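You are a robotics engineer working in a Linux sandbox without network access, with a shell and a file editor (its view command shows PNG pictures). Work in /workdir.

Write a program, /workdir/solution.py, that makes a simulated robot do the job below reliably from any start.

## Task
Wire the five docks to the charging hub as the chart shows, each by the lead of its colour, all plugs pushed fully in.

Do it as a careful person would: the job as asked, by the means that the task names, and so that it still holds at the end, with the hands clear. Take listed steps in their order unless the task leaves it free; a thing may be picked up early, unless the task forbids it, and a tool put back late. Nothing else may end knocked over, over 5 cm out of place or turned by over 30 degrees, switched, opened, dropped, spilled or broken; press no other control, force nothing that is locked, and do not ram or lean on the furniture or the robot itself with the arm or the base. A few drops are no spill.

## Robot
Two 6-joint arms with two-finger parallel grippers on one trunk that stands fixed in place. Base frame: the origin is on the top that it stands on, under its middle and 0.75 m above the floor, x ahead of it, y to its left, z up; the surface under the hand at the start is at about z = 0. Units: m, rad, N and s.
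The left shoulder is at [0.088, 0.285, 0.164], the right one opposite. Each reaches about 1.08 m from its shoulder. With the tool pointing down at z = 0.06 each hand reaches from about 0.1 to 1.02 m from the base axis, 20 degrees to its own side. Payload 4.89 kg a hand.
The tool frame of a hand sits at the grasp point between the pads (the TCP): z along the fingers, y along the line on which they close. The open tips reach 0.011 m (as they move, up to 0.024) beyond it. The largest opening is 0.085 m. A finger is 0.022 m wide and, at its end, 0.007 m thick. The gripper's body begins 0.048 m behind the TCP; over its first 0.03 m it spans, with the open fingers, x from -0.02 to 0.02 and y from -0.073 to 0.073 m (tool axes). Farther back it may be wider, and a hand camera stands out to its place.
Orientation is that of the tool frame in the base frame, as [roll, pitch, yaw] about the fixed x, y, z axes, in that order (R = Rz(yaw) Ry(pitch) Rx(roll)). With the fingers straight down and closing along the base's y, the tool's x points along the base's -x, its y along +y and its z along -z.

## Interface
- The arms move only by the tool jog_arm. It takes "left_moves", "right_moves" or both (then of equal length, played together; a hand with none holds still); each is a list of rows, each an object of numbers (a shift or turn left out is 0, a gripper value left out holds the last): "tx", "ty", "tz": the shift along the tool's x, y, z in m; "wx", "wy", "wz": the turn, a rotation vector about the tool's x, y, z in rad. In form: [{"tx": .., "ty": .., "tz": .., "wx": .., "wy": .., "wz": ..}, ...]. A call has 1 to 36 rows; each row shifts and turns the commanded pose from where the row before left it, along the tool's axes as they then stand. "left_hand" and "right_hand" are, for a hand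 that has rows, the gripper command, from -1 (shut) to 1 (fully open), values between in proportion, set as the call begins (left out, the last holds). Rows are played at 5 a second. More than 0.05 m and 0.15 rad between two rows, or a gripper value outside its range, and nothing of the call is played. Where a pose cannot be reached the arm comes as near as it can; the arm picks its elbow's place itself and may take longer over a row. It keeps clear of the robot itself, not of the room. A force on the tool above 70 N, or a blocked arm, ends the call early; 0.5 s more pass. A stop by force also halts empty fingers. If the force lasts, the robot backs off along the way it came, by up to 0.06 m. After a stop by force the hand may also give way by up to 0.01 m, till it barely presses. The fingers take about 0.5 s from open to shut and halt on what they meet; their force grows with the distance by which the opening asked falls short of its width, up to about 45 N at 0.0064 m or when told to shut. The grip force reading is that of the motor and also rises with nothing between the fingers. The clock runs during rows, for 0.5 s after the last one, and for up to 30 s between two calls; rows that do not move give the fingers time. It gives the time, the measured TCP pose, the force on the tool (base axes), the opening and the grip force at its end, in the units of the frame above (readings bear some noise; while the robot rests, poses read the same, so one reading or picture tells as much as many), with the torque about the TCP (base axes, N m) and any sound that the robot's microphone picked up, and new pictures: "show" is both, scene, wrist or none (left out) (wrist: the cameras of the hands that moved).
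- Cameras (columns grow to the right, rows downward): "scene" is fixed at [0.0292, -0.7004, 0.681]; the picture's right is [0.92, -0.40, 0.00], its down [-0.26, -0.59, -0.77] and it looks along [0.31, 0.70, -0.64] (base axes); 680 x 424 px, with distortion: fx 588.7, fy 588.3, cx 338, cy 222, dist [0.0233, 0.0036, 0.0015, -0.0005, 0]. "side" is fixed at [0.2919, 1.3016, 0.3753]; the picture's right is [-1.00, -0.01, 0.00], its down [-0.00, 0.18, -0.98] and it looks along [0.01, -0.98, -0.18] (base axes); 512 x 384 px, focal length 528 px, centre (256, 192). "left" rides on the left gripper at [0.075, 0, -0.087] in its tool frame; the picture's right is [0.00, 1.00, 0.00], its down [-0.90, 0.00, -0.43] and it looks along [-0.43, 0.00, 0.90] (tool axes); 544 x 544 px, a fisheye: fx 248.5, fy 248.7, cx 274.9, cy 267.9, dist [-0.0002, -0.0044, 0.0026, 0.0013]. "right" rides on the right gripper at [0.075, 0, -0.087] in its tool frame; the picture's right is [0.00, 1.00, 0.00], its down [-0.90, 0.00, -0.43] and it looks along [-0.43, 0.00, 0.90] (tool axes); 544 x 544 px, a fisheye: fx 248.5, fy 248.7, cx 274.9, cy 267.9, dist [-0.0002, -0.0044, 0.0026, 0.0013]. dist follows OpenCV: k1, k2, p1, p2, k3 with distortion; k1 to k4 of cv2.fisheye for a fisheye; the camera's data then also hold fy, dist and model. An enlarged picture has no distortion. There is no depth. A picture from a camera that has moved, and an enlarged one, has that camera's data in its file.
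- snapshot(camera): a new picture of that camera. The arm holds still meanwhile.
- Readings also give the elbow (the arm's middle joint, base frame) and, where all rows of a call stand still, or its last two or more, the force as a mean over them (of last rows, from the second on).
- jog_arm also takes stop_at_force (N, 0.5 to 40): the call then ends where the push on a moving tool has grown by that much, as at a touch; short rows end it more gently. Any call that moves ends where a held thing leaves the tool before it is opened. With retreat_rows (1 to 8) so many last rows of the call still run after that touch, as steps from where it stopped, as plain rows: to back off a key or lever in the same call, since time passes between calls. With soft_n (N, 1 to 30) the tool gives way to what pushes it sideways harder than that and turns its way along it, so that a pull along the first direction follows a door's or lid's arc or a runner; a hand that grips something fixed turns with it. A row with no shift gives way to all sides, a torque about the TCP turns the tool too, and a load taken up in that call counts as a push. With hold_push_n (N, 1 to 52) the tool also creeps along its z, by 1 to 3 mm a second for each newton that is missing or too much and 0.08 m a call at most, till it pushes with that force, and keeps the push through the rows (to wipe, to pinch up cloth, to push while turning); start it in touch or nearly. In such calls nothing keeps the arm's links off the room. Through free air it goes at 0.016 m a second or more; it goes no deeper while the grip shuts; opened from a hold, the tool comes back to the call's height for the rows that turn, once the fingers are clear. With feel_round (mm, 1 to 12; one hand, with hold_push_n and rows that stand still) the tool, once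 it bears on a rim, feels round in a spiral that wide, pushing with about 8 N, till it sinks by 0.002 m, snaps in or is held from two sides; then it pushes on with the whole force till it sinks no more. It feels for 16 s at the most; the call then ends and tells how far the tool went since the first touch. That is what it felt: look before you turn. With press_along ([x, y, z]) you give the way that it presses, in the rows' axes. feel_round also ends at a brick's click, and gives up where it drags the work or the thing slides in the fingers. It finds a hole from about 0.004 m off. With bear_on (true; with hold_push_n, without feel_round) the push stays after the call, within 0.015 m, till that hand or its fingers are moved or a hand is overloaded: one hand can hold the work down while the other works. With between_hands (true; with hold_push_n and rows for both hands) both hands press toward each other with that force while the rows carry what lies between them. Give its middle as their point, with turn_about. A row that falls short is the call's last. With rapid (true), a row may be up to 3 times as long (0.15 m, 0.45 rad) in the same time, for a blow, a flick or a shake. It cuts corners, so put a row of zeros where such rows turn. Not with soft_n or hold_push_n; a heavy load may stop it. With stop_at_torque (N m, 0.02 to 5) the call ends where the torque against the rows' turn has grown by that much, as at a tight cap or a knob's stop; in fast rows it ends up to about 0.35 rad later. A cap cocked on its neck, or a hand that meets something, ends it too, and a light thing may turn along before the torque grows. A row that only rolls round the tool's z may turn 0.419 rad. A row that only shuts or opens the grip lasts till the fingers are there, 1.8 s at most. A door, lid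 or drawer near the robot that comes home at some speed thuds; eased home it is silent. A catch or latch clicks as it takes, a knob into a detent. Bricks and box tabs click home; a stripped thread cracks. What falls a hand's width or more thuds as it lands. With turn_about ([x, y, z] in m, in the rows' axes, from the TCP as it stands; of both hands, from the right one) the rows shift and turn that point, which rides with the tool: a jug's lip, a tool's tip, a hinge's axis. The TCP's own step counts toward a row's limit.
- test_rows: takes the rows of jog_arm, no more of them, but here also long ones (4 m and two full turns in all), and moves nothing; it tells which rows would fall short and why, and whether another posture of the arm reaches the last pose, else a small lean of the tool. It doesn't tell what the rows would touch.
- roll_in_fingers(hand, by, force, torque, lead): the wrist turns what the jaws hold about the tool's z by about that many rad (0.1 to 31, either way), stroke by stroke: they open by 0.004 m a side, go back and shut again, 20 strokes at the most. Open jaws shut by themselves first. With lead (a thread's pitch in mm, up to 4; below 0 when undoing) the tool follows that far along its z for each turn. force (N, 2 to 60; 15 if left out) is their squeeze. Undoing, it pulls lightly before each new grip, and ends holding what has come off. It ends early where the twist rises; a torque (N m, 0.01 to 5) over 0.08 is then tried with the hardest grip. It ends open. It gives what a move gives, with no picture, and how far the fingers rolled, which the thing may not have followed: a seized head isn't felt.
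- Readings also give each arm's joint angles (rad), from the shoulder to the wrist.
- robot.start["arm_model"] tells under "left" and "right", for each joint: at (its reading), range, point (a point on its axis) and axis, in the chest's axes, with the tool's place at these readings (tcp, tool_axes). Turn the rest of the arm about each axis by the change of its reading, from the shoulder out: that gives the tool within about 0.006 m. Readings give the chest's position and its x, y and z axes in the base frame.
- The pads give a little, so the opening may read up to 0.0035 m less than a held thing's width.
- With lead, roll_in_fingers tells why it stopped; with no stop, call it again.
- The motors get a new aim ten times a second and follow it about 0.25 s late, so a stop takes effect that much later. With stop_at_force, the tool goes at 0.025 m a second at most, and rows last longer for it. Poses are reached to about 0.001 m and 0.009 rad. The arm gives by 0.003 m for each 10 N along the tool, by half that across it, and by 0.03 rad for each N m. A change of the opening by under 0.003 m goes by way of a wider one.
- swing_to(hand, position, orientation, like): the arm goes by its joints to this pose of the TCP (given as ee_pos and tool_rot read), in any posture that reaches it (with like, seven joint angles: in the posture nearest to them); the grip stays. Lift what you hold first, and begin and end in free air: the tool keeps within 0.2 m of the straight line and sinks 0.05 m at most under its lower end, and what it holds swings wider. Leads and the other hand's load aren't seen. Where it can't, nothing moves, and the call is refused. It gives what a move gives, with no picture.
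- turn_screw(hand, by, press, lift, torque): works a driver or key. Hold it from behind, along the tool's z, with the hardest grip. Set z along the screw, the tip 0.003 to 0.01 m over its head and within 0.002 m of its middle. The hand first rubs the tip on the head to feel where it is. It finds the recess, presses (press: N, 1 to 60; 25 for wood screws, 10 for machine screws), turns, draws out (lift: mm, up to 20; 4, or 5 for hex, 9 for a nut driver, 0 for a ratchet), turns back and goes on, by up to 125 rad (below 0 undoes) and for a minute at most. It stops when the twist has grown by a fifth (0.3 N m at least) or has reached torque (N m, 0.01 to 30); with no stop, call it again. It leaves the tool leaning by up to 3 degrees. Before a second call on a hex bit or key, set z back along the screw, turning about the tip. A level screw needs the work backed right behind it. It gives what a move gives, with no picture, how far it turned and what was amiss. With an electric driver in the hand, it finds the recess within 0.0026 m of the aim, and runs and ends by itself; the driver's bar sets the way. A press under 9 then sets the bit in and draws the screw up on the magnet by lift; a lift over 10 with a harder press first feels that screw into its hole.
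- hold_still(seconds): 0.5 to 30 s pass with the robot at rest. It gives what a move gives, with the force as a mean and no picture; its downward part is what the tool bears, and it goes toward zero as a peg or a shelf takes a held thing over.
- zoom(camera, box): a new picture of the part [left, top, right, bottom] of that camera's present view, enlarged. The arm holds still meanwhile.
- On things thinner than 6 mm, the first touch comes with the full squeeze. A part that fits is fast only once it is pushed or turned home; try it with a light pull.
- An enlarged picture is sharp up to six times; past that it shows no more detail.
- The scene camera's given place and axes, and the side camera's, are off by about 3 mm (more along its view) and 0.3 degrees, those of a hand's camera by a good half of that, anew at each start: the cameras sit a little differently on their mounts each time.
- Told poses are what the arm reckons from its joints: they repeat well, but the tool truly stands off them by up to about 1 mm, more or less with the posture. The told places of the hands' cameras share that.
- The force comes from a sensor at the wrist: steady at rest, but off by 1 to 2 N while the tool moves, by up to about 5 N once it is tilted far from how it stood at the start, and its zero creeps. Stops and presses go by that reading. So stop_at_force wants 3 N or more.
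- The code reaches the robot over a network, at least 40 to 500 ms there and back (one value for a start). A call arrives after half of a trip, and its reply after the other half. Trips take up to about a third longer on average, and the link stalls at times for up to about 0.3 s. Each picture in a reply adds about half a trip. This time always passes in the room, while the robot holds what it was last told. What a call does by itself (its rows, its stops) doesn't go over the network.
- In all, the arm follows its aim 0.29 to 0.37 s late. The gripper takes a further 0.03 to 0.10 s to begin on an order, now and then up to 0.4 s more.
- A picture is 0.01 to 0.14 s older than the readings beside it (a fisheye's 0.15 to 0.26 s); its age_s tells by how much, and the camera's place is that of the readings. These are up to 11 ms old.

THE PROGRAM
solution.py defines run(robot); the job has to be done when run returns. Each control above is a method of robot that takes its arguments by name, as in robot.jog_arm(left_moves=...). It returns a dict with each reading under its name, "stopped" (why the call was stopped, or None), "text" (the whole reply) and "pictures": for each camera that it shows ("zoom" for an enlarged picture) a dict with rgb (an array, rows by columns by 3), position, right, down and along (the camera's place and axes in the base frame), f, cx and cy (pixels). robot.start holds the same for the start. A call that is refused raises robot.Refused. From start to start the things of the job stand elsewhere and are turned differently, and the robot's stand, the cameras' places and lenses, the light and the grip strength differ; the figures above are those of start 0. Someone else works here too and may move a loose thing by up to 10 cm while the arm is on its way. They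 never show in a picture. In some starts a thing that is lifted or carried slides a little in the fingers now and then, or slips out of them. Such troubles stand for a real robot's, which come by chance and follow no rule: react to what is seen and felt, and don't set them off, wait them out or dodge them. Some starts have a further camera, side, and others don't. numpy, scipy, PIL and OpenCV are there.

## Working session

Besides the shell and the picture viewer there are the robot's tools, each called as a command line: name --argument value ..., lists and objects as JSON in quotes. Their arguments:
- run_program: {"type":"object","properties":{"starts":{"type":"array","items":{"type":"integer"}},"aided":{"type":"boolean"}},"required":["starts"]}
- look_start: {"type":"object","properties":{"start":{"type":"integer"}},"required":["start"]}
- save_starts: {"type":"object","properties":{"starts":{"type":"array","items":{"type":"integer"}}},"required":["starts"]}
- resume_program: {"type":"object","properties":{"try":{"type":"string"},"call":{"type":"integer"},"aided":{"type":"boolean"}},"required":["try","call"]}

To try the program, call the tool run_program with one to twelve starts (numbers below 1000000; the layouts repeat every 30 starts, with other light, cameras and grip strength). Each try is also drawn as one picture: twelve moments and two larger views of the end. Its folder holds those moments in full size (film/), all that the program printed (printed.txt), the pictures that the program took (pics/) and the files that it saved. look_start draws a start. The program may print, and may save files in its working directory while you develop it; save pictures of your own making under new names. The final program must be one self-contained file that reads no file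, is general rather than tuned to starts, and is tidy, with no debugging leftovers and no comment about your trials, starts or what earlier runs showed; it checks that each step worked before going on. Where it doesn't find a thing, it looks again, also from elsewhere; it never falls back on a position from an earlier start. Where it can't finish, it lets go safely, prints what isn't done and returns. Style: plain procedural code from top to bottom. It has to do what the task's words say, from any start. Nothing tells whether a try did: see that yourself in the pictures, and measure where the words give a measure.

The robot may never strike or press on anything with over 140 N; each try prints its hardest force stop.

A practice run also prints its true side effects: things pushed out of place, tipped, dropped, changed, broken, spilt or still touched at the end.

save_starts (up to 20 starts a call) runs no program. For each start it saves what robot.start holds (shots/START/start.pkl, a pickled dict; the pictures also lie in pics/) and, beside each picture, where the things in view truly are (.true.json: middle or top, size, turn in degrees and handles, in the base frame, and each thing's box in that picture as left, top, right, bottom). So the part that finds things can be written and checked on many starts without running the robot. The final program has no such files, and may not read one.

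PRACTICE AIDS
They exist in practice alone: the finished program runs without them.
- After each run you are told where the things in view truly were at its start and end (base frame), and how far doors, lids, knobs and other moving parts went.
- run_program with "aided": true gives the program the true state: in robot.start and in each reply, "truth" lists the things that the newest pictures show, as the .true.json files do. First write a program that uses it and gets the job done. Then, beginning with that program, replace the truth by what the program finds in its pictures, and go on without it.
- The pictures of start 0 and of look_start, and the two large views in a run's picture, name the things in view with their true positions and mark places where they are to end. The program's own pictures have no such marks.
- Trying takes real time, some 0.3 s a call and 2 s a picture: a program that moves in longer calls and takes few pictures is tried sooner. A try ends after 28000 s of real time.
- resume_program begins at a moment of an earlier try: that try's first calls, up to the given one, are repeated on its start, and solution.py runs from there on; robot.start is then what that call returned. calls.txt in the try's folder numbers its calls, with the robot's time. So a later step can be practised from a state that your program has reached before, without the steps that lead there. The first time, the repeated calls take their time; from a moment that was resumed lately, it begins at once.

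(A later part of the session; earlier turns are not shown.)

```bash
cd /workdir && f() { sed 's/ \+/ /g; s/the force on the tool changed by.*//' | cut -c1-${1:-250}; }; f 400 < runs/018_start86/log.txt | grep -B24 -A8 "828 press" | grep -v "zoom\|snapshot" | cut -c1-330; f 400 < runs/018_start86/log.txt | grep  "^##" | grep -A30 "828 press" | cut -c1-150; f 400 < runs/018_start86/log.txt | grep  "^##" | grep -B4 "656 press"
```

```text
 [318] t=784.5 right n=8 [ 0.2597 -0.1501 0.2506] [ -0. -37.8 179.8] F=[-1.7, -0.3, -0.1] w=0.0279 {'stop_at_force': 4} 
## seat_plug True 0.6 s to 784.5
 [319] t=787.0 right n=9 [0.287 0.0826 0.2852] [ 0. 5.6 180. ] F=[-1.0, 1.4, 0.3] w=0.0279 
 [320] t=788.7 right n=2 [0.287 0.0827 0.2851] [ 0. 5.6 180. ] F=[-0.6, 0.5, 0.4] w=0.0852 {'right_hand': 1.0} 
 [323] t=791.6 right n=6 [0.3005 0.2298 0.2125] [ -0.1 26.5 -179.8] F=[-0.7, 0.7, 0.7] w=0.0852 
## 792 red dock flat pic 92 [0.192 0.11 ] [ 6. -0. 152.] low 0 views 2 mis 0.02 true slope 0 err [ 1.2 -0.1 0.6]
 [325] t=795.3 right n=11 [0.218 0.0965 0.0646] [ -0.4 55. 151.9] F=[1.6, 1.9, 0.3] w=0.0852 
 [326] t=796.6 right n=2 [0.218 0.0965 0.0645] [ -0.4 55. 151.9] F=[1.9, 1.7, -0.2] w=0.042 {'right_hand': -0.0117647058823529} 
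 [328] t=798.1 right n=3 [0.219 0.0956 0.044 ] [ 0.5 55.3 151.7] F=[2.1, 3.2, 0.0] w=0.024 {'right_hand': -0.43529411764705883} 
 [329] t=800.0 right n=3 [0.2196 0.0962 0.0247] [ -0.4 55.1 152. ] F=[1.2, 2.5, -0.2] w=0.024 {'stop_at_force': 6} 
 [330] t=801.3 right n=2 [0.2196 0.0962 0.0247] [ -0.4 55.1 152. ] F=[1.3, 2.8, 0.5] w=0.0132 {'right_hand': -1.0} 
## inhand pic 94 right err [ 2.3 0.6 -0.5] tilt 90 thought 90 w 0.0132
 [332] t=803.8 right n=8 [0.2408 0.0645 0.1397] [ -0.4 55.1 152. ] F=[1.4, 2.8, -0.5] w=0.0135 
 [333] t=811.1 right n=33 [0.4042 0.1706 0.135 ] [ -0. -34.9 179.9] F=[-1.0, -0.7, -0.1] w=0.0132 
 [334] t=814.3 right n=5 [0.4039 0.1699 0.0812] [ -0. -34.9 179.9] F=[-0.5, -0.4, -0.2] w=0.0132 {'stop_at_force': 8} 
 [335] t=816.5 right n=12 [0.4039 0.17 0.0679] [ -0. -34.9 179.9] F=[-1.8, -0.4, 0.8] w=0.0132 {'stop_at_force': 3} ["stopped in row 8 (right hand): 
 [336] t=818.2 right n=5 [0.4156 0.1705 0.0696] [ -0. -34.9 179.9] F=[-1.3, -1.2, -0.3] w=0.0132 
 [337] t=819.7 right n=5 [0.4156 0.1704 0.0676] [ -0. -34.9 179.9] F=[-0.5, -0.3, 1.8] w=0.0132 {'stop_at_force': 3} ["stopped in row 4 (right hand): 
 [338] t=827.5 right n=3 [0.4231 0.1712 0.0559] [ 0.3 -41.4 179. ] F=[-1.7, -0.6, 1.7] w=0.0129 {'hold_push_n': 16, 'feel_round': 4} ['the right tool went since the first touch: [0.007, 0.0005, -0.0113]', 'stopped in row 3 (right hand): it sank and bears again, or is held from two sides; the commanded pose is now the measured on
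## 828 press flat right 0 {'feel_round': 4} [ 7.3 0.9 -10.1] set()
 [339] t=831.2 right n=15 [0.4229 0.1712 0.0555] [ -0.2 -42. 178.6] F=[-0.4, 0.6, 18.0] w=0.0129 {'hold_push_n': 18, 'soft_n': 2} 
## 831 press flat right 0 {'rows': 15, 'soft_n': 2} [ 7.1 0.9 -10.5] set()
 [340] t=832.9 right n=5 [0.4227 0.1696 0.0673] [ 0.4 -41.5 179. ] F=[-1.5, 0.4, -0.4] w=0.0129 
 [341] t=834.6 right n=5 [0.4276 0.1705 0.0818] [ -0.1 -35. 179.8] F=[-0.9, -1.2, -0.3] w=0.0129 {'stop_at_force': 8} 
 [342] t=837.7 right n=12 [0.4289 0.1705 0.0572] [ 0. -35. -179.7] F=[-1.2, -0.6, -0.2] w=0.0129 {'stop_at_force': 3} 
 [343] t=839.6 right n=6 [0.4292 0.1708 0.1173] [ 0. -35. -179.7] F=[-0.8, 0.4, -0.7] w=0.0129 
## 840 red lead, dock end: the plug did not go in
 [344] t=847.6 right n=29 [ 0.1408 -0.0422 0.0456] [ 0.6 55.1 174.4] F=[-0.1, 2.9, 1.0] w=0.0129 
## 828 press flat right 0 {'feel_round': 4} [ 7.3 0.9 -10.1] set()
## 831 press flat right 0 {'rows': 15, 'soft_n': 2} [ 7.1 0.9 -10.5] set()
## 840 red lead, dock end: the plug did not go in
## laid True right [ 0.17 -0.05] [ -0. 55. 175.] 1.5 s
## 862 red dock flat pic 102 [ 0.162 -0.045] [ 90. -3. 173.] low 0 views 2 mis 0.02 true slope -2 err [1. 0.6 0. ]
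## seat_plug False 0.0 s to 861.6
## inhand pic 104 right err [ 2.4 0.2 -0.1] tilt 92 thought 93 w 0.0081
## laid True right [0.16 0.05] [-45. 2. -25.] 1.6 s
## move_plug True 1.8 s to 886.9
## 899 red dock flat pic 112 [0.136 0.018] [ 90. -4. 152.] low 0 views 2 mis 0.01 true slope -3 err [ 1. -0.3 0.1]
## seat_plug False 0.0 s to 899.4
## inhand pic 114 right err [ 1.9 0.5 -0.2] tilt 91 thought 93 w 0.0081
## laid True right [0.19 0.1 ] [ 46. -2. 131.] 1.7 s
## move_plug True 1.9 s to 921.0
## 931 red dock flat pic 122 [0.158 0.072] [ 91. -1. 135.] low 0 views 2 mis 0.02 true slope -1 err [ 1.5 0.1 -0.3]
## seat_plug False 0.0 s to 930.9
## inhand pic 124 right err [1.2 1. 0.3] tilt 90 thought 91 w 0.0081
## laid True right [ 0.19 -0.14] [ -46. -1. -135.] 1.7 s
## move_plug True 1.9 s to 955.4
## 963 red dock flat pic 127 [ 0.168 -0.112] [ 6. -10. -133.] low 0 views 2 mis 0.02 true slope -9 err [0.8 1.4 0.2]
## 974 red lead, dock end: the fingers came down on something
## 982 red dock flat pic 131 [ 0.168 -0.113] [ 5. -11. -133.] low 0 views 2 mis 0.02 true slope -9 err [1. 1.2 0.2]
## inhand pic 133 right err [ 2.3 -0.2 -0.6] tilt 99 thought 101 w 0.0132
## laid True right [ 0.13 -0.08] [ -0. -11. -154.] 1.8 s
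## move_plug True 1.9 s to 1002.5
## 1009 red dock flat pic 136 [ 0.151 -0.076] [ 7. -14. -147.] low 0 views 2 mis 0.01 true slope -13 err [ 1.5 0.8 -0.2]
## seat_plug False 0.0 s to 1009.3
## inhand pic 138 right err [ 2.6 0.2 -0.5] tilt 101 thought 104 w 0.0132
## laid True right [ 0.21 -0.12] [ 0. -14. -113.] 1.8 s
## move_plug True 1.9 s to 1030.1
## 1038 red dock flat pic 141 [ 0.212 -0.12 ] [ -3. -8. -114.] low 0 views 2 mis 0.01 true slope -8 err [ 1.3 1.1 -0.4]
## 598 press wide left 0 {'feel_round': 4} [-1.7 -0.9 -9. ] {'snap'}
## seat_plug True 0.6 s to 612.2
## 619 white dock flat pic 75 [ 0.171 -0.041] [ -6. 4. 160.] low 0 views 2 mis 0.03 true slope 4 err [1. 0.8 0.5]
## inhand pic 77 left err [ 0.5 -0.4 -0.5] tilt 86 thought 86 w 0.0132
## 656 press flat left 0 {'feel_round': 4} [ -4.8 -1.8 -10.8] {'snap'}
```

```bash
cd /workdir && wc -l src/*.py && cat build.sh && ls tries 2>/dev/null | tail -5; ls
```

```text
   52 src/10_head.py
  202 src/20_geom.py
  103 src/30_move.py
   84 src/40_cam.py
  125 src/50_station.py
   90 src/55_chart.py
  244 src/60_plugs.py
   93 src/65_survey.py
   91 src/68_find.py
  263 src/70_handle.py
  166 src/75_plug.py
   86 src/78_check.py
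   20 src/80_init.py
   69 src/90_run.py
 1688 total
#!/bin/bash
# usage: build.sh [extra files appended after the sources]
cd /workdir; cat src/*.py "$@" > solution.py; python3 -m py_compile solution.py && cp solution.py w/sol.py; wc -l solution.py
__pycache__
build.sh
pics
runs
shots
solution.py
src
src_v1
start0
w
```

```bash
cd /workdir && cat src/10_head.py src/20_geom.py src/30_move.py src/40_cam.py
```

```text
"""Wires five docks to a charging hub as the chart shows.

The sockets face upward and the plugs lie flat, so each plug is taken with the hand leaning over
its cable, swung tip-down and felt into its socket. A plug that cannot be taken like that is first
laid down elsewhere.

A pose is [x, y, z, roll, tilt, yaw]. Yaw is the heading of the hand's camera side, tilt leans the
fingers toward that side, and roll = tilt = 0 has them straight down.
"""
from itertools import islice, product

import cv2
import numpy as np
from scipy import ndimage
from scipy.optimize import least_squares, linear_sum_assignment
from scipy.spatial.transform import Rotation

UP = np.array([0.0, 0.0, 1.0])
SIDE = {"left": 1, "right": -1}
OTHER = {"left": "right", "right": "left"}
ENDS = ("hub", "dock")

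# Sizes of the parts.
DECK = 0.030
PORT_PITCH = 0.040
BODY = 0.025
PLUGS = {
    "wide": {"width": 0.017, "thick": 0.009, "corner": 0.0015, "tip": 0.009},
    "flat": {"width": 0.013, "thick": 0.008, "corner": 0.0015, "tip": 0.006},
    "round": {"width": 0.011, "thick": 0.011, "corner": 0.0055, "tip": 0.010},
    "cable": {"width": 0.004, "thick": 0.004, "corner": 0.002, "tip": 0.0},
}
TETHER = 0.30

FINGER_REACH = 0.0235
FINGER_PLAY = 0.011
GRASP_TILT = np.radians(55)
STEEP_TILT = np.radians(63)
SKEWS = np.radians([0, 10, -10, 20, -20])
HOVER = (-0.012, 0.0, 0.07)
MISFIT = 0.3
CRUISE = 0.14
HANG = 0.42
WALL = 0.81

world = {}


class Trouble(Exception):
    """A step did not work; the caller looks again."""


# ---------------------------------------------------------------- geometry and clearance

def unit(v):
    return np.asarray(v, float) / np.linalg.norm(v)


def heading(yaw):
    return np.array([np.cos(yaw), np.sin(yaw), 0.0])


def yaw_of(way):
    return np.arctan2(way[1], way[0])


def wrap(angle):
    return (angle + np.pi) % (2 * np.pi) - np.pi


def make_pose(place, tilt, yaw, roll=0.0):
    return np.array([*place, roll, tilt, yaw], float)


def axes_of(pose):
    return Rotation.from_euler("xyz", [np.pi + pose[3], -pose[4], pose[5]]).as_matrix()


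def measured(hand):
    roll, pitch, yaw = world["reply"][hand + "_tool_rot"]
    return make_pose(world["reply"][hand + "_ee_pos"], -pitch, yaw, wrap(roll - np.pi))


def beads(start, end, radius, count):
    """A row of spheres [x, y, z, radius] that stands for a link."""
    share = np.linspace(0, 1, count)[:, None]
    return np.c_[(1 - share) * start + share * end, np.full(count, radius)]


HAND_BEADS = np.vstack([
    beads([0, 0, -0.115], [0, 0, -0.29], 0.042, 7),
    beads([0, -0.045, -0.055], [0, 0.045, -0.055], 0.022, 4),
    beads([0, -0.03, -0.09], [0, 0.03, -0.09], 0.025, 3),
    beads([0.04, 0, -0.122], [0.068, 0, -0.105], 0.008, 3),
    beads([-0.045, -0.01, -0.094], [-0.045, 0.01, -0.094], 0.014, 2),
    [[0.08, 0, -0.098, 0.021]],
])
FINGER_BEADS = np.vstack([beads([0, y, -0.025], [0, y, 0.011], 0.012, 3) for y in (-0.018, 0.018)])
POST_BEADS = np.vstack([
    beads([0, 0, 0.1], [-0.15, 0, 0.75], 0.022, 22),
    beads([-0.04, 0, 0.09], [0.06, 0, 0.09], 0.032, 5),
    [[0, 0, 0.02, 0.052]],
])


def arm_shape(hand, pose):
    """The last joint's angle and the arm's spheres at this pose, or None if it is out of range."""
    side, shoulder, axes = SIDE[hand], world["shoulder"][hand], axes_of(pose)
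    wrist = pose[:3] - 0.242 * axes[:, 2]
    out = wrist - shoulder
    if np.hypot(out[0], out[1]) < 0.17:
        return None
    ahead = heading(np.arctan2(out[1], out[0]) + side * np.arcsin(0.134 / np.hypot(out[0], out[1])))
    inward = side * np.array([ahead[1], -ahead[0], 0.0])
    if abs(inward @ axes[:, 2]) > 0.95:
        return None
    link = side * unit(np.cross(inward, axes[:, 2]))
    knuckle = wrist - 0.1 * link - 0.134 * inward
    span = np.linalg.norm(knuckle - shoulder)
    if not 0.135 < span < 0.795:
        return None
    lift = (np.arctan2((knuckle - shoulder) @ ahead, knuckle[2] - shoulder[2])
            - np.arccos((0.425 ** 2 + span ** 2 - 0.392 ** 2) / (2 * 0.425 * span)))
    elbow = shoulder + 0.425 * (ahead * np.sin(lift) + UP * np.cos(lift))
    return {
        "twist": -side * np.arctan2(link @ axes[:, 1], -link @ axes[:, 0]),
        "fingers": np.c_[pose[:3] + FINGER_BEADS[:, :3] @ axes.T, FINGER_BEADS[:, 3]],
        "hand": np.c_[pose[:3] + HAND_BEADS[:, :3] @ axes.T, HAND_BEADS[:, 3]],
        "wrist": np.vstack([beads(knuckle - 0.02 * inward, knuckle + 0.134 * inward, 0.047, 4),
                            beads(wrist - 0.12 * link, wrist, 0.045, 4)]),
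        "forearm": beads(elbow, knuckle, 0.045, 9),
        "upper": np.vstack([beads(shoulder + 0.138 * inward, elbow + 0.138 * inward, 0.057, 9),
                            beads(shoulder, shoulder + 0.15 * inward, 0.065, 4),
                            beads(shoulder * [1, 1, 0], shoulder, 0.07, 4),
                            beads(elbow, elbow + 0.15 * inward, 0.062, 3)]),
    }


def bead_gap(some, others):
    apart = np.linalg.norm(some[:, None, :3] - others[None, :, :3], axis=2)
    return (apart - some[:, None, 3] - others[None, :, 3]).min()


def to_station(points):
    """Base coordinates to the hub's: origin under its middle port, x toward the docks."""
    return (np.asarray(points) - world["origin"]) @ world["axes"]


def from_station(points):
    return np.asarray(points) @ world["axes"].T + world["origin"]


def box_gap(spheres, boxes):
    local = to_station(spheres[:, :3])[:, None]
    outside = np.maximum(np.maximum(boxes[None, :, 0] - local, local - boxes[None, :, 1]), 0)
    return (np.linalg.norm(outside, axis=2) - spheres[:, None, 3]).min()


def clearance(hand, pose, at_socket=False, idle=None):
    """How far the arm stays from all that it must not touch, and the last joint's angle.

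    At a socket the hand may come close to the seated plugs and their cables.
    """
    shape = arm_shape(hand, pose)
    if shape is None or abs(shape["twist"]) > 2.98:
        return -1.0, 0.0
    front = np.vstack([shape["fingers"], shape["hand"], shape["wrist"]])
    moving = np.vstack([front, shape["forearm"]])
    bulky = np.vstack([shape["hand"][:7], shape["wrist"]])
    whole = np.vstack([moving, shape["upper"]])
    gaps = [WALL - (abs(whole[:, 1]) + whole[:, 3]).max(),
            bead_gap(front, shape["upper"]) - 0.025,
            bead_gap(shape["hand"][7:], shape["forearm"]) - 0.01,
            bead_gap(moving, POST_BEADS) - 0.008,
            (bulky[:, 2] - bulky[:, 3]).min() - 0.01,
            (shape["hand"][:, 2] - shape["hand"][:, 3]).min() - 0.005]
    if idle is not None:
        gaps.append(bead_gap(moving, idle) - 0.03)
    if world["held"] and world["held"]["hand"] == hand and world["held"]["anchor"] is not None:
        gaps.append(world["held"]["slack"] - np.linalg.norm(pose[:3] - world["held"]["anchor"]))
    if at_socket:
        gaps.append(box_gap(moving[len(FINGER_BEADS):], world["fixtures"]))
    else:
        gaps.append(box_gap(moving, np.array([*world["fixtures"], *world["wiring"]])))
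    return min(gaps), shape["twist"]


def idle_beads(hand, pose=None):
    shape = arm_shape(hand, measured(hand) if pose is None else pose)
    return np.vstack([shape[part] for part in ("fingers", "hand", "wrist", "forearm", "upper")])


def parking_arc(hand):
    """Poses that turn an arm, drawn up over its shoulder, till it is out of the other's way."""
    side, foot = SIDE[hand], world["shoulder"][hand] * [1, 1, 0]
    return [make_pose(foot + 0.27 * heading(angle - 0.52 * side) + 0.66 * UP, 0.0, angle + np.pi)
            for angle in side * np.radians([40, 74, 108, 142])]


def reachable(hand, *poses, at_socket=False):
    idle = world["parked"][OTHER[hand]]
    return all(clearance(hand, pose, at_socket, idle)[0] > 0 for pose in poses)


def leg(start, end):
    """The change of pose on a straight leg, turning the short way round."""
    return np.r_[end[:5] - start[:5], wrap(end[5] - start[5])]


def leg_length(start, end):
    """The least number of rows for a straight leg."""
    change = leg(start, end)
    return max(np.linalg.norm(change[:3]) / 0.048, np.linalg.norm(change[3:]) / 0.125)


def path_is_clear(hand, path, at_socket=False):
    """Whether the straight legs are free; the arm may leave a tight place in which it stands."""
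    idle = idle_beads(OTHER[hand])
    first, twist = clearance(hand, path[0], at_socket, idle)
    for start, end in zip(path, path[1:]):
        for pose in np.linspace(start, start + leg(start, end), int(1.5 * leg_length(start, end)) + 2)[1:]:
            gap, turned = clearance(hand, pose, at_socket, idle)
            near_start = np.linalg.norm(pose[:3] - path[0][:3]) < 0.1
            if gap < (min(first - 0.004, 0) if near_start else 0) or abs(turned - twist) > 1.5:
                return False
            twist = turned
    return True


def raised(pose, height):
    return np.r_[pose[:2], max(pose[2], height), pose[3:]]


def find_path(hand, start, goal, height, detours=True, at_socket=False):
    """Poses from start to goal: up to at least the height, across, and down. None if there is no way."""
    short = wrap(goal[5] - start[5])
    tops = [height, *(top for top in (0.09, CRUISE, 0.26, 0.36, 0.46) if top > height)]
    stops = [None, [0.30, 0.0], [0.36, 0.18 * SIDE[hand]], [0.26, -0.12 * SIDE[hand]]]
    turns = [short, short - np.sign(short) * 2 * np.pi]
    inward = np.r_[unit([0.3, 0.0] - start[:2] + 1e-6), 0, 0, 0, 0]
    if not detours:
        tops, stops, turns = tops[:3], stops[:1], turns[:1]
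    for sway, top, stop, turn in product((0, 0.06), tops, stops, turns):
        across = [raised(start + sway * inward, top), raised(np.r_[goal[:5], start[5] + turn], top)]
        if stop is not None:
            across[1:1] = [make_pose([*stop, pose[2]], 0.0, pose[5]) for pose in across]
        if abs(turn) > 3:
            half = len(across) // 2
            across.insert(half, (across[half - 1] + across[half]) / 2)
        if path_is_clear(hand, [start, *across]) and path_is_clear(hand, [across[-1], goal], at_socket):
            return [*across, goal]
    return None


# ---------------------------------------------------------------- moving

def call(name, **arguments):
    """Runs a control of the robot and notes its readings and sounds."""
    reply = getattr(world["robot"], name)(**arguments)
    if "left_ee_pos" in reply:
        world["reply"] = reply
    for line in reply["text"].splitlines():
        if line.startswith("heard"):
            world["sounds"] |= {sound for sound in ("snap", "pop") if sound in line}
    return reply


def row_between(start, end):
    before, after = axes_of(start), axes_of(end)
    shift = before.T @ (end[:3] - start[:3])
    turn = Rotation.from_matrix(before.T @ after).as_rotvec()
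    return dict(zip(("tx", "ty", "tz", "wx", "wy", "wz"), map(float, [*shift, *turn])))


def jog(hand, rows, **options):
    reply, held = call("jog_arm", **{hand + "_moves": rows}, **options), world["held"]
    if held and reply[held["hand"] + "_grip_width"] < min(0.6 * held["width"], held["width"] - 0.002):
        held["width"] = reply[held["hand"] + "_grip_width"]
        if held["width"] < 0.001:
            world["held"] = None
        raise Trouble("the lead slipped in the fingers")
    return reply


def follow(hand, path, pace=1.0, **options):
    """Moves through the poses on straight legs. Returns why the robot stopped early, or None.

    A pace under 0.6 eases each leg in and out, so that a hanging lead stays calm.
    """
    poses = [measured(hand)]
    for end in path:
        start = poses[-1]
        share = np.linspace(0, 1, int(np.ceil(leg_length(start, end) / pace - 1e-6)) + 1)[1:]
        if pace < 0.6 and "stop_at_force" not in options:
            share = (1 - np.cos(np.pi * share)) / 2
        poses += [start + s * leg(start, end) for s in share]
    poses += [poses[-1]] * 2
    rows = [row_between(a, b) for a, b in zip(poses, poses[1:])]
    for first in range(0, len(rows), 36):
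        reply = jog(hand, rows[first:first + 36], **options)
        if reply["stopped"]:
            return reply["stopped"]
        if "out of reach" in reply["text"] and leg_length(measured(hand), poses[:first + 37][-1]) > 0.25:
            return "out of reach"
    return "the hand fell short" if leg_length(measured(hand), poses[-1]) > 0.25 else None


def shift(hand, offset, pace=1.0, **options):
    return follow(hand, [measured(hand) + np.r_[offset, 0, 0, 0]], pace, **options)


def drive(hand, path, pace=1.0):
    if path is None:
        raise Trouble(f"no free way for the {hand} hand")
    stopped = follow(hand, path, pace)
    if stopped:
        raise Trouble(f"the {hand} hand did not arrive: {stopped}")


def is_parked(hand):
    return leg_length(measured(hand), parking_arc(hand)[-1]) < 1


def park(hand):
    if not is_parked(hand):
        arc = parking_arc(hand)
        path = find_path(hand, measured(hand), arc[0], CRUISE)
        drive(hand, path and path + arc[1:])


def travel(hand, goal, pace=1.0, at_socket=False):
    """Takes the hand to a pose by a free way, with the other arm parked; an empty hand goes higher."""
    park(OTHER[hand])
    world["out"] = hand
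    back = parking_arc(hand)[-2::-1] if is_parked(hand) else []
    if leg_length(measured(hand), goal) > 0.25:
        start = back[-1] if back else measured(hand)
        heights = [CRUISE] if world["held"] else [CRUISE + 0.05, CRUISE]
        path = next(filter(None, (find_path(hand, start, goal, height, at_socket=at_socket) for height in heights)), None)
        drive(hand, path and back + path, pace)


def hands():
    """Both hands, first the one that is not parked."""
    return [world["out"], OTHER[world["out"]]]


def finger_order(opening):
    return float(np.clip(2 * opening / 0.085 - 1, -1, 1))


def set_fingers(hand, opening):
    """Opens or shuts the fingers and returns the width that they read."""
    jog(hand, [{}] * 2, **{hand + "_hand": finger_order(opening)})
    return world["reply"][hand + "_grip_width"]


# ---------------------------------------------------------------- cameras

def mounted(hand):
    """Place and axes (rows: right, down, along) of the hand's camera in the tool frame, as corrected."""
    place, axes = world["mount"][hand]
    error = world["camera error"][hand]
    return place + error[:3] @ axes, Rotation.from_rotvec(error[3:]).as_matrix() @ axes


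def as_view(hand, picture):
    return {**picture, "hand": hand, "told": (np.array(picture["position"], float), np.array(
        [picture["right"], picture["down"], picture["along"]], float))}


def eye(view):
    place, axes = view["told"]
    error = world["camera error"][view["hand"]]
    return place + error[:3] @ axes, Rotation.from_rotvec(error[3:]).as_matrix() @ axes


def project(view, points):
    place, axes = eye(view)
    local = (np.asarray(points, float) - place) @ axes.T
    x, y, z = local[..., 0], local[..., 1], local[..., 2]
    if view.get("model") == "fisheye":
        radius = np.hypot(x, y) + 1e-9
        angle = np.arctan2(radius, z)
        scale = angle * np.polyval([*view["dist"][::-1], 1], angle ** 2) / radius
    else:
        scale = 1 / np.maximum(z, 1e-6)
    return np.stack([view["cx"] + view["f"] * x * scale,
                     view["cy"] + view.get("fy", view["f"]) * y * scale], axis=-1)


def sight_line(view, point):
    place = eye(view)[0]
    return place, unit(point - place)


def at_height(view, point, height):
    """Where the line of sight through a point crosses another height."""
    place, way = sight_line(view, point)
    return place + way * (height - place[2]) / way[2]


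def sample(view, points, image=None):
    pixels = project(view, points).astype(np.float32)
    image = view["rgb"] if image is None else image
    return cv2.remap(image.astype(np.float32), pixels[..., 0], pixels[..., 1], cv2.INTER_LINEAR)


def grid(middle, down, right, size, step):
    """The points of a flat patch, rows along down and columns along right."""
    rows, columns = (np.arange(-round(s / step / 2), round(s / step / 2) + 1) * step for s in size)
    return middle + rows[:, None, None] * np.asarray(down) + columns[None, :, None] * np.asarray(right)


def grid_point(points, row, column):
    return points[0, 0] + row * (points[1, 0] - points[0, 0]) + column * (points[0, 1] - points[0, 0])


def snapshot(hand):
    return as_view(hand, call("snapshot", camera=hand)["pictures"][hand])


def zoom(hand, middle, radius):
    """An enlarged picture of the ball of this radius round a point."""
    pose, (place, axes) = measured(hand), world["mount"][hand]
    tool = axes_of(pose)
    now = {**world["lens"][hand], "hand": hand, "told": (pose[:3] + tool @ place, axes @ tool.T)}
    half = max(45.0, now["f"] * radius / np.linalg.norm(middle - now["told"][0]))
    rows, columns = world["lens"][hand]["rgb"].shape[:2]
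    u, v = np.clip(project(now, middle), half, [columns - half, rows - half])
    box = [int(round(edge)) for edge in (u - half, v - half, u + half, v + half)]
    return as_view(hand, call("zoom", camera=hand, box=box)["pictures"]["zoom"])


def camera_pose(hand, place, tilt, yaw):
    """The pose that puts the hand's camera at a place."""
    pose = make_pose(place, tilt, yaw)
    pose[:3] -= axes_of(pose) @ mounted(hand)[0]
    return pose
```

```bash
cd /workdir && cat src/70_handle.py src/75_plug.py
```

```text
# ---------------------------------------------------------------- grips

def above(pose, height):
    return pose + np.r_[0, 0, height, 0, 0, 0]


def grip_on(plug, lean, about_turn=0.0):
    """The tool's place and axes in a plug's frame, with the pads reaching nearly to its underside."""
    axes = axes_of(make_pose(np.zeros(3), lean, about_turn))
    tips = np.array([-0.0107, 0.0, min(0.0015, plug["height"] / 6) - plug["height"] / 2 + 0.011 * abs(np.sin(lean))])
    return tips - FINGER_REACH * axes[:, 2], axes


def hand_at(front, frame, grip):
    """The hand's pose for a plug in this grip with its front face at a place."""
    roll, pitch, yaw = Rotation.from_matrix(frame @ grip[1]).as_euler("xyz")
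    return make_pose(front + frame @ grip[0], -pitch, yaw, wrap(roll - np.pi))


def over_floor(pose, width, floor):
    """The pose, raised till fingers that stand open round this width are clear of a floor."""
    half = (width + FINGER_PLAY) / 2 + 0.007
    corners = np.array([[x, y, FINGER_REACH] for x in (-0.011, 0.011) for y in (-half, half)])
    return above(pose, max(0.0, floor - (pose[:3] + corners @ axes_of(pose).T)[:, 2].min()))


def grasp_pose(plug, lean=GRASP_TILT, about_turn=0.0, floor=0.0006):
    return over_floor(hand_at(plug["front"], plug["frame"], grip_on(plug, lean, about_turn)), plug["width"], floor)


def squared(plug, skew):
    """A plug as it will lie once fingers that are turned against it by the skew have shut."""
    yaw = plug["lie"][5] + skew
    front = plug["front"] - 0.018 * plug["way"] + (0.018 + 0.006 * abs(np.sin(skew))) * heading(yaw)
    return {**plug, **lying_plug(plug["kind"], np.r_[front, plug["lie"][3:5], yaw])}


def socket_pose(socket, grip, turn, offset=(0.0, 0.0, 0.0)):
    """The pose with the tip of the plug in the hand at this offset from a socket's mouth.

    With no turn the hand leans toward the robot; a quarter turn suits a plug that was taken on edge.
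    """
    front = socket["place"] + world["axes"] @ offset + PLUGS[socket["kind"]]["tip"] * UP
    return hand_at(front, plug_frame(world["yaw"] + np.pi + turn, np.pi / 2), grip)


def can_grasp(hand, pose):
    return (reachable(hand, pose, above(pose, 0.04), at_socket=True)
            and reachable(hand, above(pose, 0.08), raised(pose, CRUISE)))


def ways_in(socket, plug):
    """The hands and turns with which a plug, taken as it lies, reaches the socket."""
    grip, here, turns = grip_on(plug, GRASP_TILT), to_station(socket["place"]), [0.0]
    if plug["on edge"]:
        taken = {np.sign(here[1] - box[0, 1]) for box in world["wiring"] if box[0, 0] < here[0] + 0.03}
        turns = [side * np.pi / 2 for side in (1, -1) if side not in taken]
    return [(hand, turn) for hand in hands() for turn in turns if reachable(
        hand, socket_pose(socket, grip, turn), socket_pose(socket, grip, turn, HOVER), at_socket=True)]


def ease_for(socket, anchor):
    """A function that tells, from 0 to 1, how surely a plug laid at a place and way can be taken for the socket.

    A flat plug rolls onto its edge the more, the farther to the side its cable falls from the anchor.
    """
    able = [hand for hand, _ in ways_in(socket, level_plug(socket["kind"], np.zeros(3), 0.0))]

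    def ease(front, way):
        poses = [grasp_pose(level_plug(socket["kind"], front, yaw_of(way) + turn)) for turn in np.radians([-40, -20, 0, 20, 40])]
        share = np.dot([any(can_grasp(hand, pose) for hand in able) for pose in poses], [0.1, 0.25, 0.3, 0.25, 0.1])
        if anchor is None or socket["kind"] != "flat":
            return share
        return share * np.clip(unit((anchor - front + 0.06 * way)[:2]) @ world["axes"][:2, 0], 0.3, 1)

    return ease


def steep_grasp(plug, floor=0.0006):
    """Hand, lean and turn for taking a plug from as steeply above as may be; or None."""
    near = "left" if plug["front"][1] > 0 else "right"
    for tilt in np.radians([0, 12, -12, 24, -24, 36, -36]):
        for hand in hands() if abs(plug["front"][1]) < 0.12 else (near, OTHER[near]):
            for turn in sorted((0.0, np.pi), key=lambda turn: np.cos(plug["lie"][5] + turn)):
                lean = np.clip(tilt + np.cos(turn) * plug["lie"][4], -0.9, 0.9)
                if can_grasp(hand, grasp_pose(plug, lean, turn, floor)):
                    return hand, lean, turn
    return None


def crowded(plug, seen, behind, length, skew=0.0):
    """Whether something lies where the fingertips come down beside a plug."""
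    across, half = np.cross(UP, plug["way"]), plug["width"] / 2 + 0.0095 + 0.008 * abs(np.sin(skew))
    for side in (-1, 1):
        middle = plug["front"] * [1, 1, 0] - behind * plug["way"] + side * half * across
        patch = grid(middle + 0.003 * UP, plug["way"], across, (length, 0.009), 0.0005)
        if (sample(seen["view"], patch, seen["bare"]) < 0.4).mean() > 0.03:
            return True
    return False


# ---------------------------------------------------------------- taking up and laying down

def look_again(hand, lead, plug):
    """The plug as the hand that hovers over it sees it."""
    view = zoom(hand, plug["front"] - BODY / 2 * plug["way"], 0.04)
    lie, misfit = fit_plug([lead_in(view, lead["colour"])], plug["kind"], plug["lie"], [0, 1, 5])
    if misfit > MISFIT or np.linalg.norm(lie[:3] - plug["front"]) > 0.008:
        raise Trouble("the plug is no longer where it was")
    return {**plug, **lying_plug(plug["kind"], lie)}


def grasp(hand, lead, plug, lean, about_turn=0.0, floor=0.0006, short=0.0015, skew=0.0):
    """Shuts the fingers on a plug or a cable; they may come to rest by so much short of their aim."""
    travel(hand, above(grasp_pose(squared(plug, skew), lean, about_turn, floor), 0.04), at_socket=True)
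    set_fingers(hand, 0.042)
    if plug["kind"] != "cable":
        plug = squared(look_again(hand, lead, plug), skew)
    pose, opening = grasp_pose(plug, lean, about_turn, floor), plug["width"] + FINGER_PLAY + 0.016 * abs(np.sin(skew))
    follow(hand, [above(pose, 0.02)], **{hand + "_hand": finger_order(opening)})
    if follow(hand, [pose], stop_at_force=6) and measured(hand)[2] > pose[2] + short:
        shift(hand, 0.05 * UP)
        raise Trouble("the fingers came down on something")
    width, pose = set_fingers(hand, 0.0), measured(hand)
    place = plug["frame"].T @ (pose[:3] - plug["front"]) * [1, 0, 1]
    world["held"] = {"hand": hand, "lead": lead, "plug": plug, "width": width, "anchor": anchor_of(lead),
                     "slack": TETHER - plug.get("from plug", 0.0), "grip": (place, grip_on(plug, lean, about_turn)[1])}
    if not (0.0004 if plug["kind"] == "cable" else 0.005) < width < 0.021:
        let_go(hand)
        raise Trouble(f"the fingers hold {width * 1000:.0f} mm")


def loosen(hand):
    world["held"] = None
    set_fingers(hand, world["reply"][hand + "_grip_width"] + FINGER_PLAY)


def drawn_back(pose, distance):
    return pose - np.r_[distance * axes_of(pose)[:, 2], 0, 0, 0]


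def let_go(hand):
    """Opens the fingers a little and draws them back."""
    loosen(hand)
    back = drawn_back(measured(hand), 0.035)
    up = raised(back, CRUISE)
    follow(hand, [back, up] if path_is_clear(hand, [back, up], at_socket=True) else [back], 0.7)


def room_at(colour, *places):
    """How much bare table there is round each of the places, the lead of this colour aside."""
    points, shares, hidden = world["table"]
    bare = (cv2.blur(shares["wood"] + shares["shade"] + shares[colour], (3, 3)) > 0.5) & ~hidden
    room = ndimage.distance_transform_edt(bare) * 0.0015
    return [ndimage.map_coordinates(room, ((some - points[0, 0]) @ -world["axes"][:, :2] / 0.0015).T, order=1)
            for some in places]


def lies_for(held, start, source, reach, trail, rate):
    """Places and ways for what a hand holds, the best first.

    Whatever is drawn over the table ends up pointing away from the source of its cable, which should be
    that reach away. A plug may trail behind the hand.
    """
    lead, farthest = held["lead"], world["origin"][0]
    fronts = grid(np.array([farthest / 2 + 0.05, 0, 0]), [1, 0, 0], [0, 1, 0], (farthest - 0.08, 0.72), 0.02).reshape(-1, 3)
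    out = (fronts - source) * [1, 1, 0]
    lengths, moves = np.linalg.norm(out, axis=1) + 1e-6, np.linalg.norm((fronts - start)[:, :2], axis=1)
    ways = out / lengths[:, None]
    tips, rears, tails, cables = room_at(lead["colour"], *(fronts - back * ways for back in (-0.005, 0.03, trail, 0.08)))
    room = np.min([tips, rears, tails], axis=0)
    worth = np.minimum(room, 0.035) + 0.4 * np.minimum(cables, 0.015) - 0.15 * np.maximum(reach - lengths, 0) - 0.04 * moves
    own = [spot for spot in plug_spots(world["table"], lead["colour"])[:2] if np.linalg.norm((spot - start)[:2]) > 0.035]
    for spot in own + lead["tried"]:
        worth -= 0.7 * np.maximum(0.05 - np.linalg.norm(fronts - 0.01 * ways - spot, axis=1), 0)
    fit = (room > 0.012) & (moves > 0.05)
    if held["anchor"] is not None:
        fit &= np.linalg.norm((fronts - held["anchor"])[:, :2], axis=1) < held["slack"] - 0.04
    ranked = sorted(np.flatnonzero(fit), key=lambda n: -worth[n] - 0.06 * rate(fronts[n], ways[n]))
    return [(fronts[n], ways[n]) for n in ranked]


def lay_down(hand, source, reach, rate, trail=0.0):
    """Draws what the hand holds to bare table, to a lie that rates well, and lets go. False if there is none.

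    It is kept low, since a cable that hangs from a level plug stays bent. A plug on edge is tipped over,
    against the twist of its cable.
    """
    held, start = world["held"], measured(hand)
    plug, rolls = held["plug"], [0.0]
    if plug["kind"] in ("wide", "flat") and held["width"] < 0.0105:
        twist = plug["roll"] if held["anchor"] is None else (source - held["anchor"]) @ world["axes"][:, 1]
        rolls = np.copysign(0.8, twist) * np.array([-1, 1])
    lies = lies_for(held, start[:3], source, reach, trail, rate)
    for roll, (front, way) in [*product(rolls[:1], lies[:25]), *product(rolls[1:], lies[:25]), *product(rolls, lies[25:])]:
        pose = hand_at(front + plug["height"] / 2 * UP, plug_frame(yaw_of(way), 0.0, roll), held["grip"])
        pose = over_floor(pose, plug["width"], 0.001)
        low = min(start[2], pose[2] + plug["low"]) + 0.03
        path = can_grasp(hand, pose) and find_path(hand, start, above(pose, 0.02), low, detours=start[2] > low)
        if path:
            drive(hand, path, 0.5)
            follow(hand, [above(pose, -0.001)], stop_at_force=4)
            held["lead"]["last seen"] = front - trail * way
            held["lead"]["tried"].append(front)
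            let_go(hand)
            return True
    return False


def move_plug(lead, end, plug):
    """Takes a plug from above and lays it where it can be taken for the socket."""
    floor = plug["low"] + (0.0043 if crowded(plug, plug["sightings"][0], 0.0107, 0.026) else 0.0006)
    choice = steep_grasp(plug, floor)
    if not choice:
        return False
    hand, lean, turn = choice
    grasp(hand, lead, plug, lean, turn, floor, short=plug["low"] + plug["height"] - 0.003 - floor)
    source = plug["front"] - 0.13 * plug["way"]
    if plug["kind"] != lead[end]["kind"]:
        return lay_down(hand, source, 0.32, lambda front, way: 1)
    return lay_down(hand, source, 0.13, ease_for(lead[end], anchor_of(lead)))


def tow_plug(lead, end, plug):
    """Draws a plug that the fingers cannot get at into the open by its cable."""
    seen, stretch = trace_cable(lead, plug)
    choices = []
    for number, (place, way) in enumerate(stretch[2:]):
        cable = {**level_plug("cable", place + 0.0107 * way, yaw_of(way)), "low": 0.0, "from plug": 0.05 + 0.01 * number}
        choice, tried = steep_grasp(cable), sum(np.linalg.norm(spot - place) < 0.015 for spot in lead["tried"])
        if choice:
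            cost = abs(cable["from plug"] - 0.09) + 0.2 * abs(choice[1]) + 0.1 * tried + crowded(cable, seen, 0.0107, 0.026)
            choices.append((cost, place, cable, choice))
    if not choices:
        return False
    _, place, cable, (hand, lean, turn) = min(choices, key=lambda choice: choice[0])
    lead["tried"].append(place)
    grasp(hand, lead, cable, lean, turn, short=0.005)
    trail = cable["from plug"]
    return lay_down(hand, plug["front"], trail + 0.1, lambda front, way: bool(
        steep_grasp(level_plug(lead[end]["kind"], front - trail * way, yaw_of(-way)))), trail)


def set_down(hand):
    """Lowers what the hand holds till it touches, and lets go."""
    world["held"] = None
    shift(hand, (0.03 - measured(hand)[2]) * UP, stop_at_force=4)
    let_go(hand)


def free_hand(socket):
    """After a step that failed: lays down what a hand still holds."""
    held = world["held"]
    if held:
        source = held["lead"]["last seen"] if held["anchor"] is None else held["anchor"]
        try:
            if lay_down(held["hand"], source, 0.2, ease_for(socket, held["anchor"])):
                return
        except Trouble as trouble:
            print(trouble)
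        set_down(held["hand"])


# ---------------------------------------------------------------- plugging in

def hang_pose(place, yaw, height=HANG):
    return make_pose([place[0], place[1], height], 0.0, yaw)


def side_of(place, other):
    """On which side of the other place a place lies: 1 for the left, -1 for the right."""
    return np.copysign(1, (place - other) @ world["axes"][:, 1])


def lift_whole(hand):
    """Lifts a lead by the plug in the hand till its other end hangs free."""
    pose = measured(hand)
    inward = np.array([0.3, 0.0]) - pose[:2]
    for share in (0.0, 0.2, 0.4, 0.7, 1.0):
        top = hang_pose(pose[:2] + share * inward, pose[5])
        path = reachable(hand, top) and find_path(hand, pose, top, 0.1)
        if path:
            return drive(hand, path, 0.5)
    raise Trouble("no room to lift the lead")


def bring_to_hub(hand, lead, turn):
    """Carries a lead by its wide plug toward the hub, setting the other plug down where it is easily taken.

    The cable is laid to one side, so that it does not fall over the hand.
    """
    port = lead["hub"]["place"] * [1, 1, 0]
    ease, side = ease_for(lead["dock"], port), side_of(lead["dock"]["place"], port)
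    lift_whole(hand)
    choices = [(sign * bearing, reach) for sign in (1, -1) for bearing in np.radians(range(30, 91, 10))
               for reach in (0.18, 0.22, 0.25) if sign * turn <= 0]
    bearings, reaches = np.transpose(choices)
    ahead, signs = world["yaw"] + np.pi + bearings, np.sign(bearings)
    fronts = port + (reaches[:, None] + 0.02) * [heading(yaw) for yaw in ahead + 0.14 * signs]
    ways = np.array([heading(yaw) for yaw in ahead - 0.23 * signs])
    worth = (np.minimum(np.min(room_at(lead["colour"], fronts, fronts - 0.035 * ways), axis=0), 0.04)
             - 0.006 * abs(bearings + 0.7 * side) - 0.1 * abs(reaches - 0.22)
             + [0.04 * ease(front, way) for front, way in zip(fronts, ways)])
    for best in np.argsort(-worth):
        trail = [hang_pose(port + (reaches[best] - back) * heading(ahead[best]), world["yaw"] + signs[best] * np.pi / 2, height)
                 for back, height in ((0.02, HANG), (0.04, 0.3), (0.21, 0.15))]
        path = reachable(hand, *trail) and path_is_clear(hand, trail) and find_path(hand, measured(hand), trail[0], HANG)
        if path:
            drive(hand, path, 0.35)
            drive(hand, trail[1:], 0.4)
            lead["last seen"] = fronts[best]
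            return
    raise Trouble("no place for the lead's other end")


def lift_tethered(hand):
    pose, anchor = measured(hand), world["held"]["anchor"]
    nearer = raised(pose + np.r_[0.2 * (anchor - pose[:3])[:2], 0, 0, 0, 0], CRUISE)
    for path in ([above(pose, 0.04), nearer], [raised(pose, CRUISE)]):
        if path_is_clear(hand, [pose, *path], at_socket=True):
            return drive(hand, path, 0.5)
    raise Trouble("no room to lift the plug")


def bring_round(hand, socket, turn):
    """Takes a plug whose other end is seated to its socket from the far side, keeping the cable drawn out."""
    held = world["held"]
    anchor, goal = to_station(held["anchor"]), to_station(socket["place"])
    lift_tethered(hand)
    for spread in (max(0.17, abs(goal[1] - anchor[1])), 0.15, 0.1):
        y = anchor[1] + side_of(socket["place"], held["anchor"]) * spread
        bend = [make_pose(from_station([-0.03, y, 0.2]), 0.26, world["yaw"] + np.pi + turn),
                socket_pose(socket, held["grip"], turn, [-0.03, y - goal[1], 0.11]),
                socket_pose(socket, held["grip"], turn, HOVER)]
        path = (reachable(hand, bend[0]) and path_is_clear(hand, bend, at_socket=True)
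                and find_path(hand, measured(hand), bend[0], CRUISE))
        if path:
            return drive(hand, path + bend[1:], 0.5)


def press(hand, force, rows=3, **options):
    down = axes_of(measured(hand)).T @ -UP
    return jog(hand, [{}] * rows, hold_push_n=force, press_along=[float(part) for part in down], **options)


def plug_in(hand, socket, turn):
    """Feels the plug in the hand into a socket and pushes it home, till it snaps in.

    The tip first touches the deck beside the socket, which tells its height and whether a cable lies there.
    """
    grip = world["held"]["grip"]

    def at(*offset):
        return socket_pose(socket, grip, turn, offset)

    travel(hand, at(*HOVER), 0.5)
    for ahead, aside, radius in ((-0.012, 0.0, 4), (0.012, 0.0, 5), (-0.012, 0.008, 7), (0.012, -0.008, 10)):
        follow(hand, [at(ahead, aside, 0.015)], 0.4, stop_at_force=8)
        if not follow(hand, [at(ahead, aside, -0.008)], 0.05, stop_at_force=3):
            break
        deck = measured(hand)[2] - at(0, 0, 0)[2]
        if deck < 0.0032 or radius > 5:
            sweep = [(ahead, aside), (0, 0)] if radius == 4 else [(ahead, aside), (-ahead, 0), (0, 0)]
            follow(hand, [at(*place, deck + 0.002) for place in sweep], 0.2)
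            world["sounds"].discard("snap")
            follow(hand, [at(0, 0, deck - 0.003)], 0.04, stop_at_force=3)
            press(hand, 16, feel_round=radius)
            if "snap" not in world["sounds"] and measured(hand)[2] < at(0, 0, deck - 0.002)[2]:
                press(hand, 18, rows=15, soft_n=2)
            if "snap" in world["sounds"]:
                return
        shift(hand, 0.02 * UP, 0.2)
    shift(hand, 0.06 * UP, 0.4)
    raise Trouble("the plug did not go in")


def leave_plug(hand, lead, end, other_end):
    """Lets go of a seated plug and leaves it on the side away from the lead's other end.

    That way the cable slips off the fingers. Where the wrist cannot follow, the hand swings about it.
    """
    loosen(hand)
    follow(hand, [drawn_back(measured(hand), 0.07 if end == "hub" else 0.045)], stop_at_force=6)
    back, side = measured(hand), side_of(lead[end]["place"], other_end)
    for aside, swing in side * np.array([(0.09, 0), (0.09, 0.25), (0.09, 0.5), (0.06, 0.6), (0, 0), (-0.07, 0)]):
        out = back + np.r_[world["axes"] @ [0, aside, 0.035], -swing, 0, 0]
        path = [out, raised(out, 0.25)]
        if path_is_clear(hand, [back, *path], at_socket=True):
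            if not follow(hand, path, stop_at_force=4):
                return
            follow(hand, [out, back] if measured(hand)[2] > out[2] else [back], 0.5)


def seated_ends(seated=True):
    return [(lead, end) for lead, end in product(world["leads"], ENDS) if lead[end].get("seated", False) == seated]


def mark_seated(socket, seated):
    socket["seated"] = seated
    world["wiring"] = [to_station(lead[end]["place"]) + [[-0.006, -0.01, -DECK], [0.006, 0.01, 0.045]]
                       for lead, end in seated_ends()]


def seat_plug(lead, end, plug):
    """Takes a plug as it lies and puts it into its socket. False if it does not lie well for that."""
    socket = lead[end]
    if plug["kind"] != socket["kind"]:
        return False
    for skew, (hand, turn) in product(SKEWS, ways_in(socket, plug)):
        taken = squared(plug, skew)
        if can_grasp(hand, grasp_pose(taken)) and not crowded(taken, plug["sightings"][0], 0.019, 0.014, skew):
            break
    else:
        return False
    grasp(hand, lead, plug, GRASP_TILT, skew=skew)
    width, anchor = world["held"]["width"], anchor_of(lead)
    if abs(width - plug["width"]) > 0.0015:
        let_go(hand)
        raise Trouble(f"the plug sits askew, {width * 1000:.0f} mm wide")
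    if anchor is None:
        bring_to_hub(hand, lead, turn)
    else:
        bring_round(hand, socket, turn)
    plug_in(hand, socket, turn)
    mark_seated(socket, True)
    leave_plug(hand, lead, end, lead["last seen"] if anchor is None else anchor)
    return True
```

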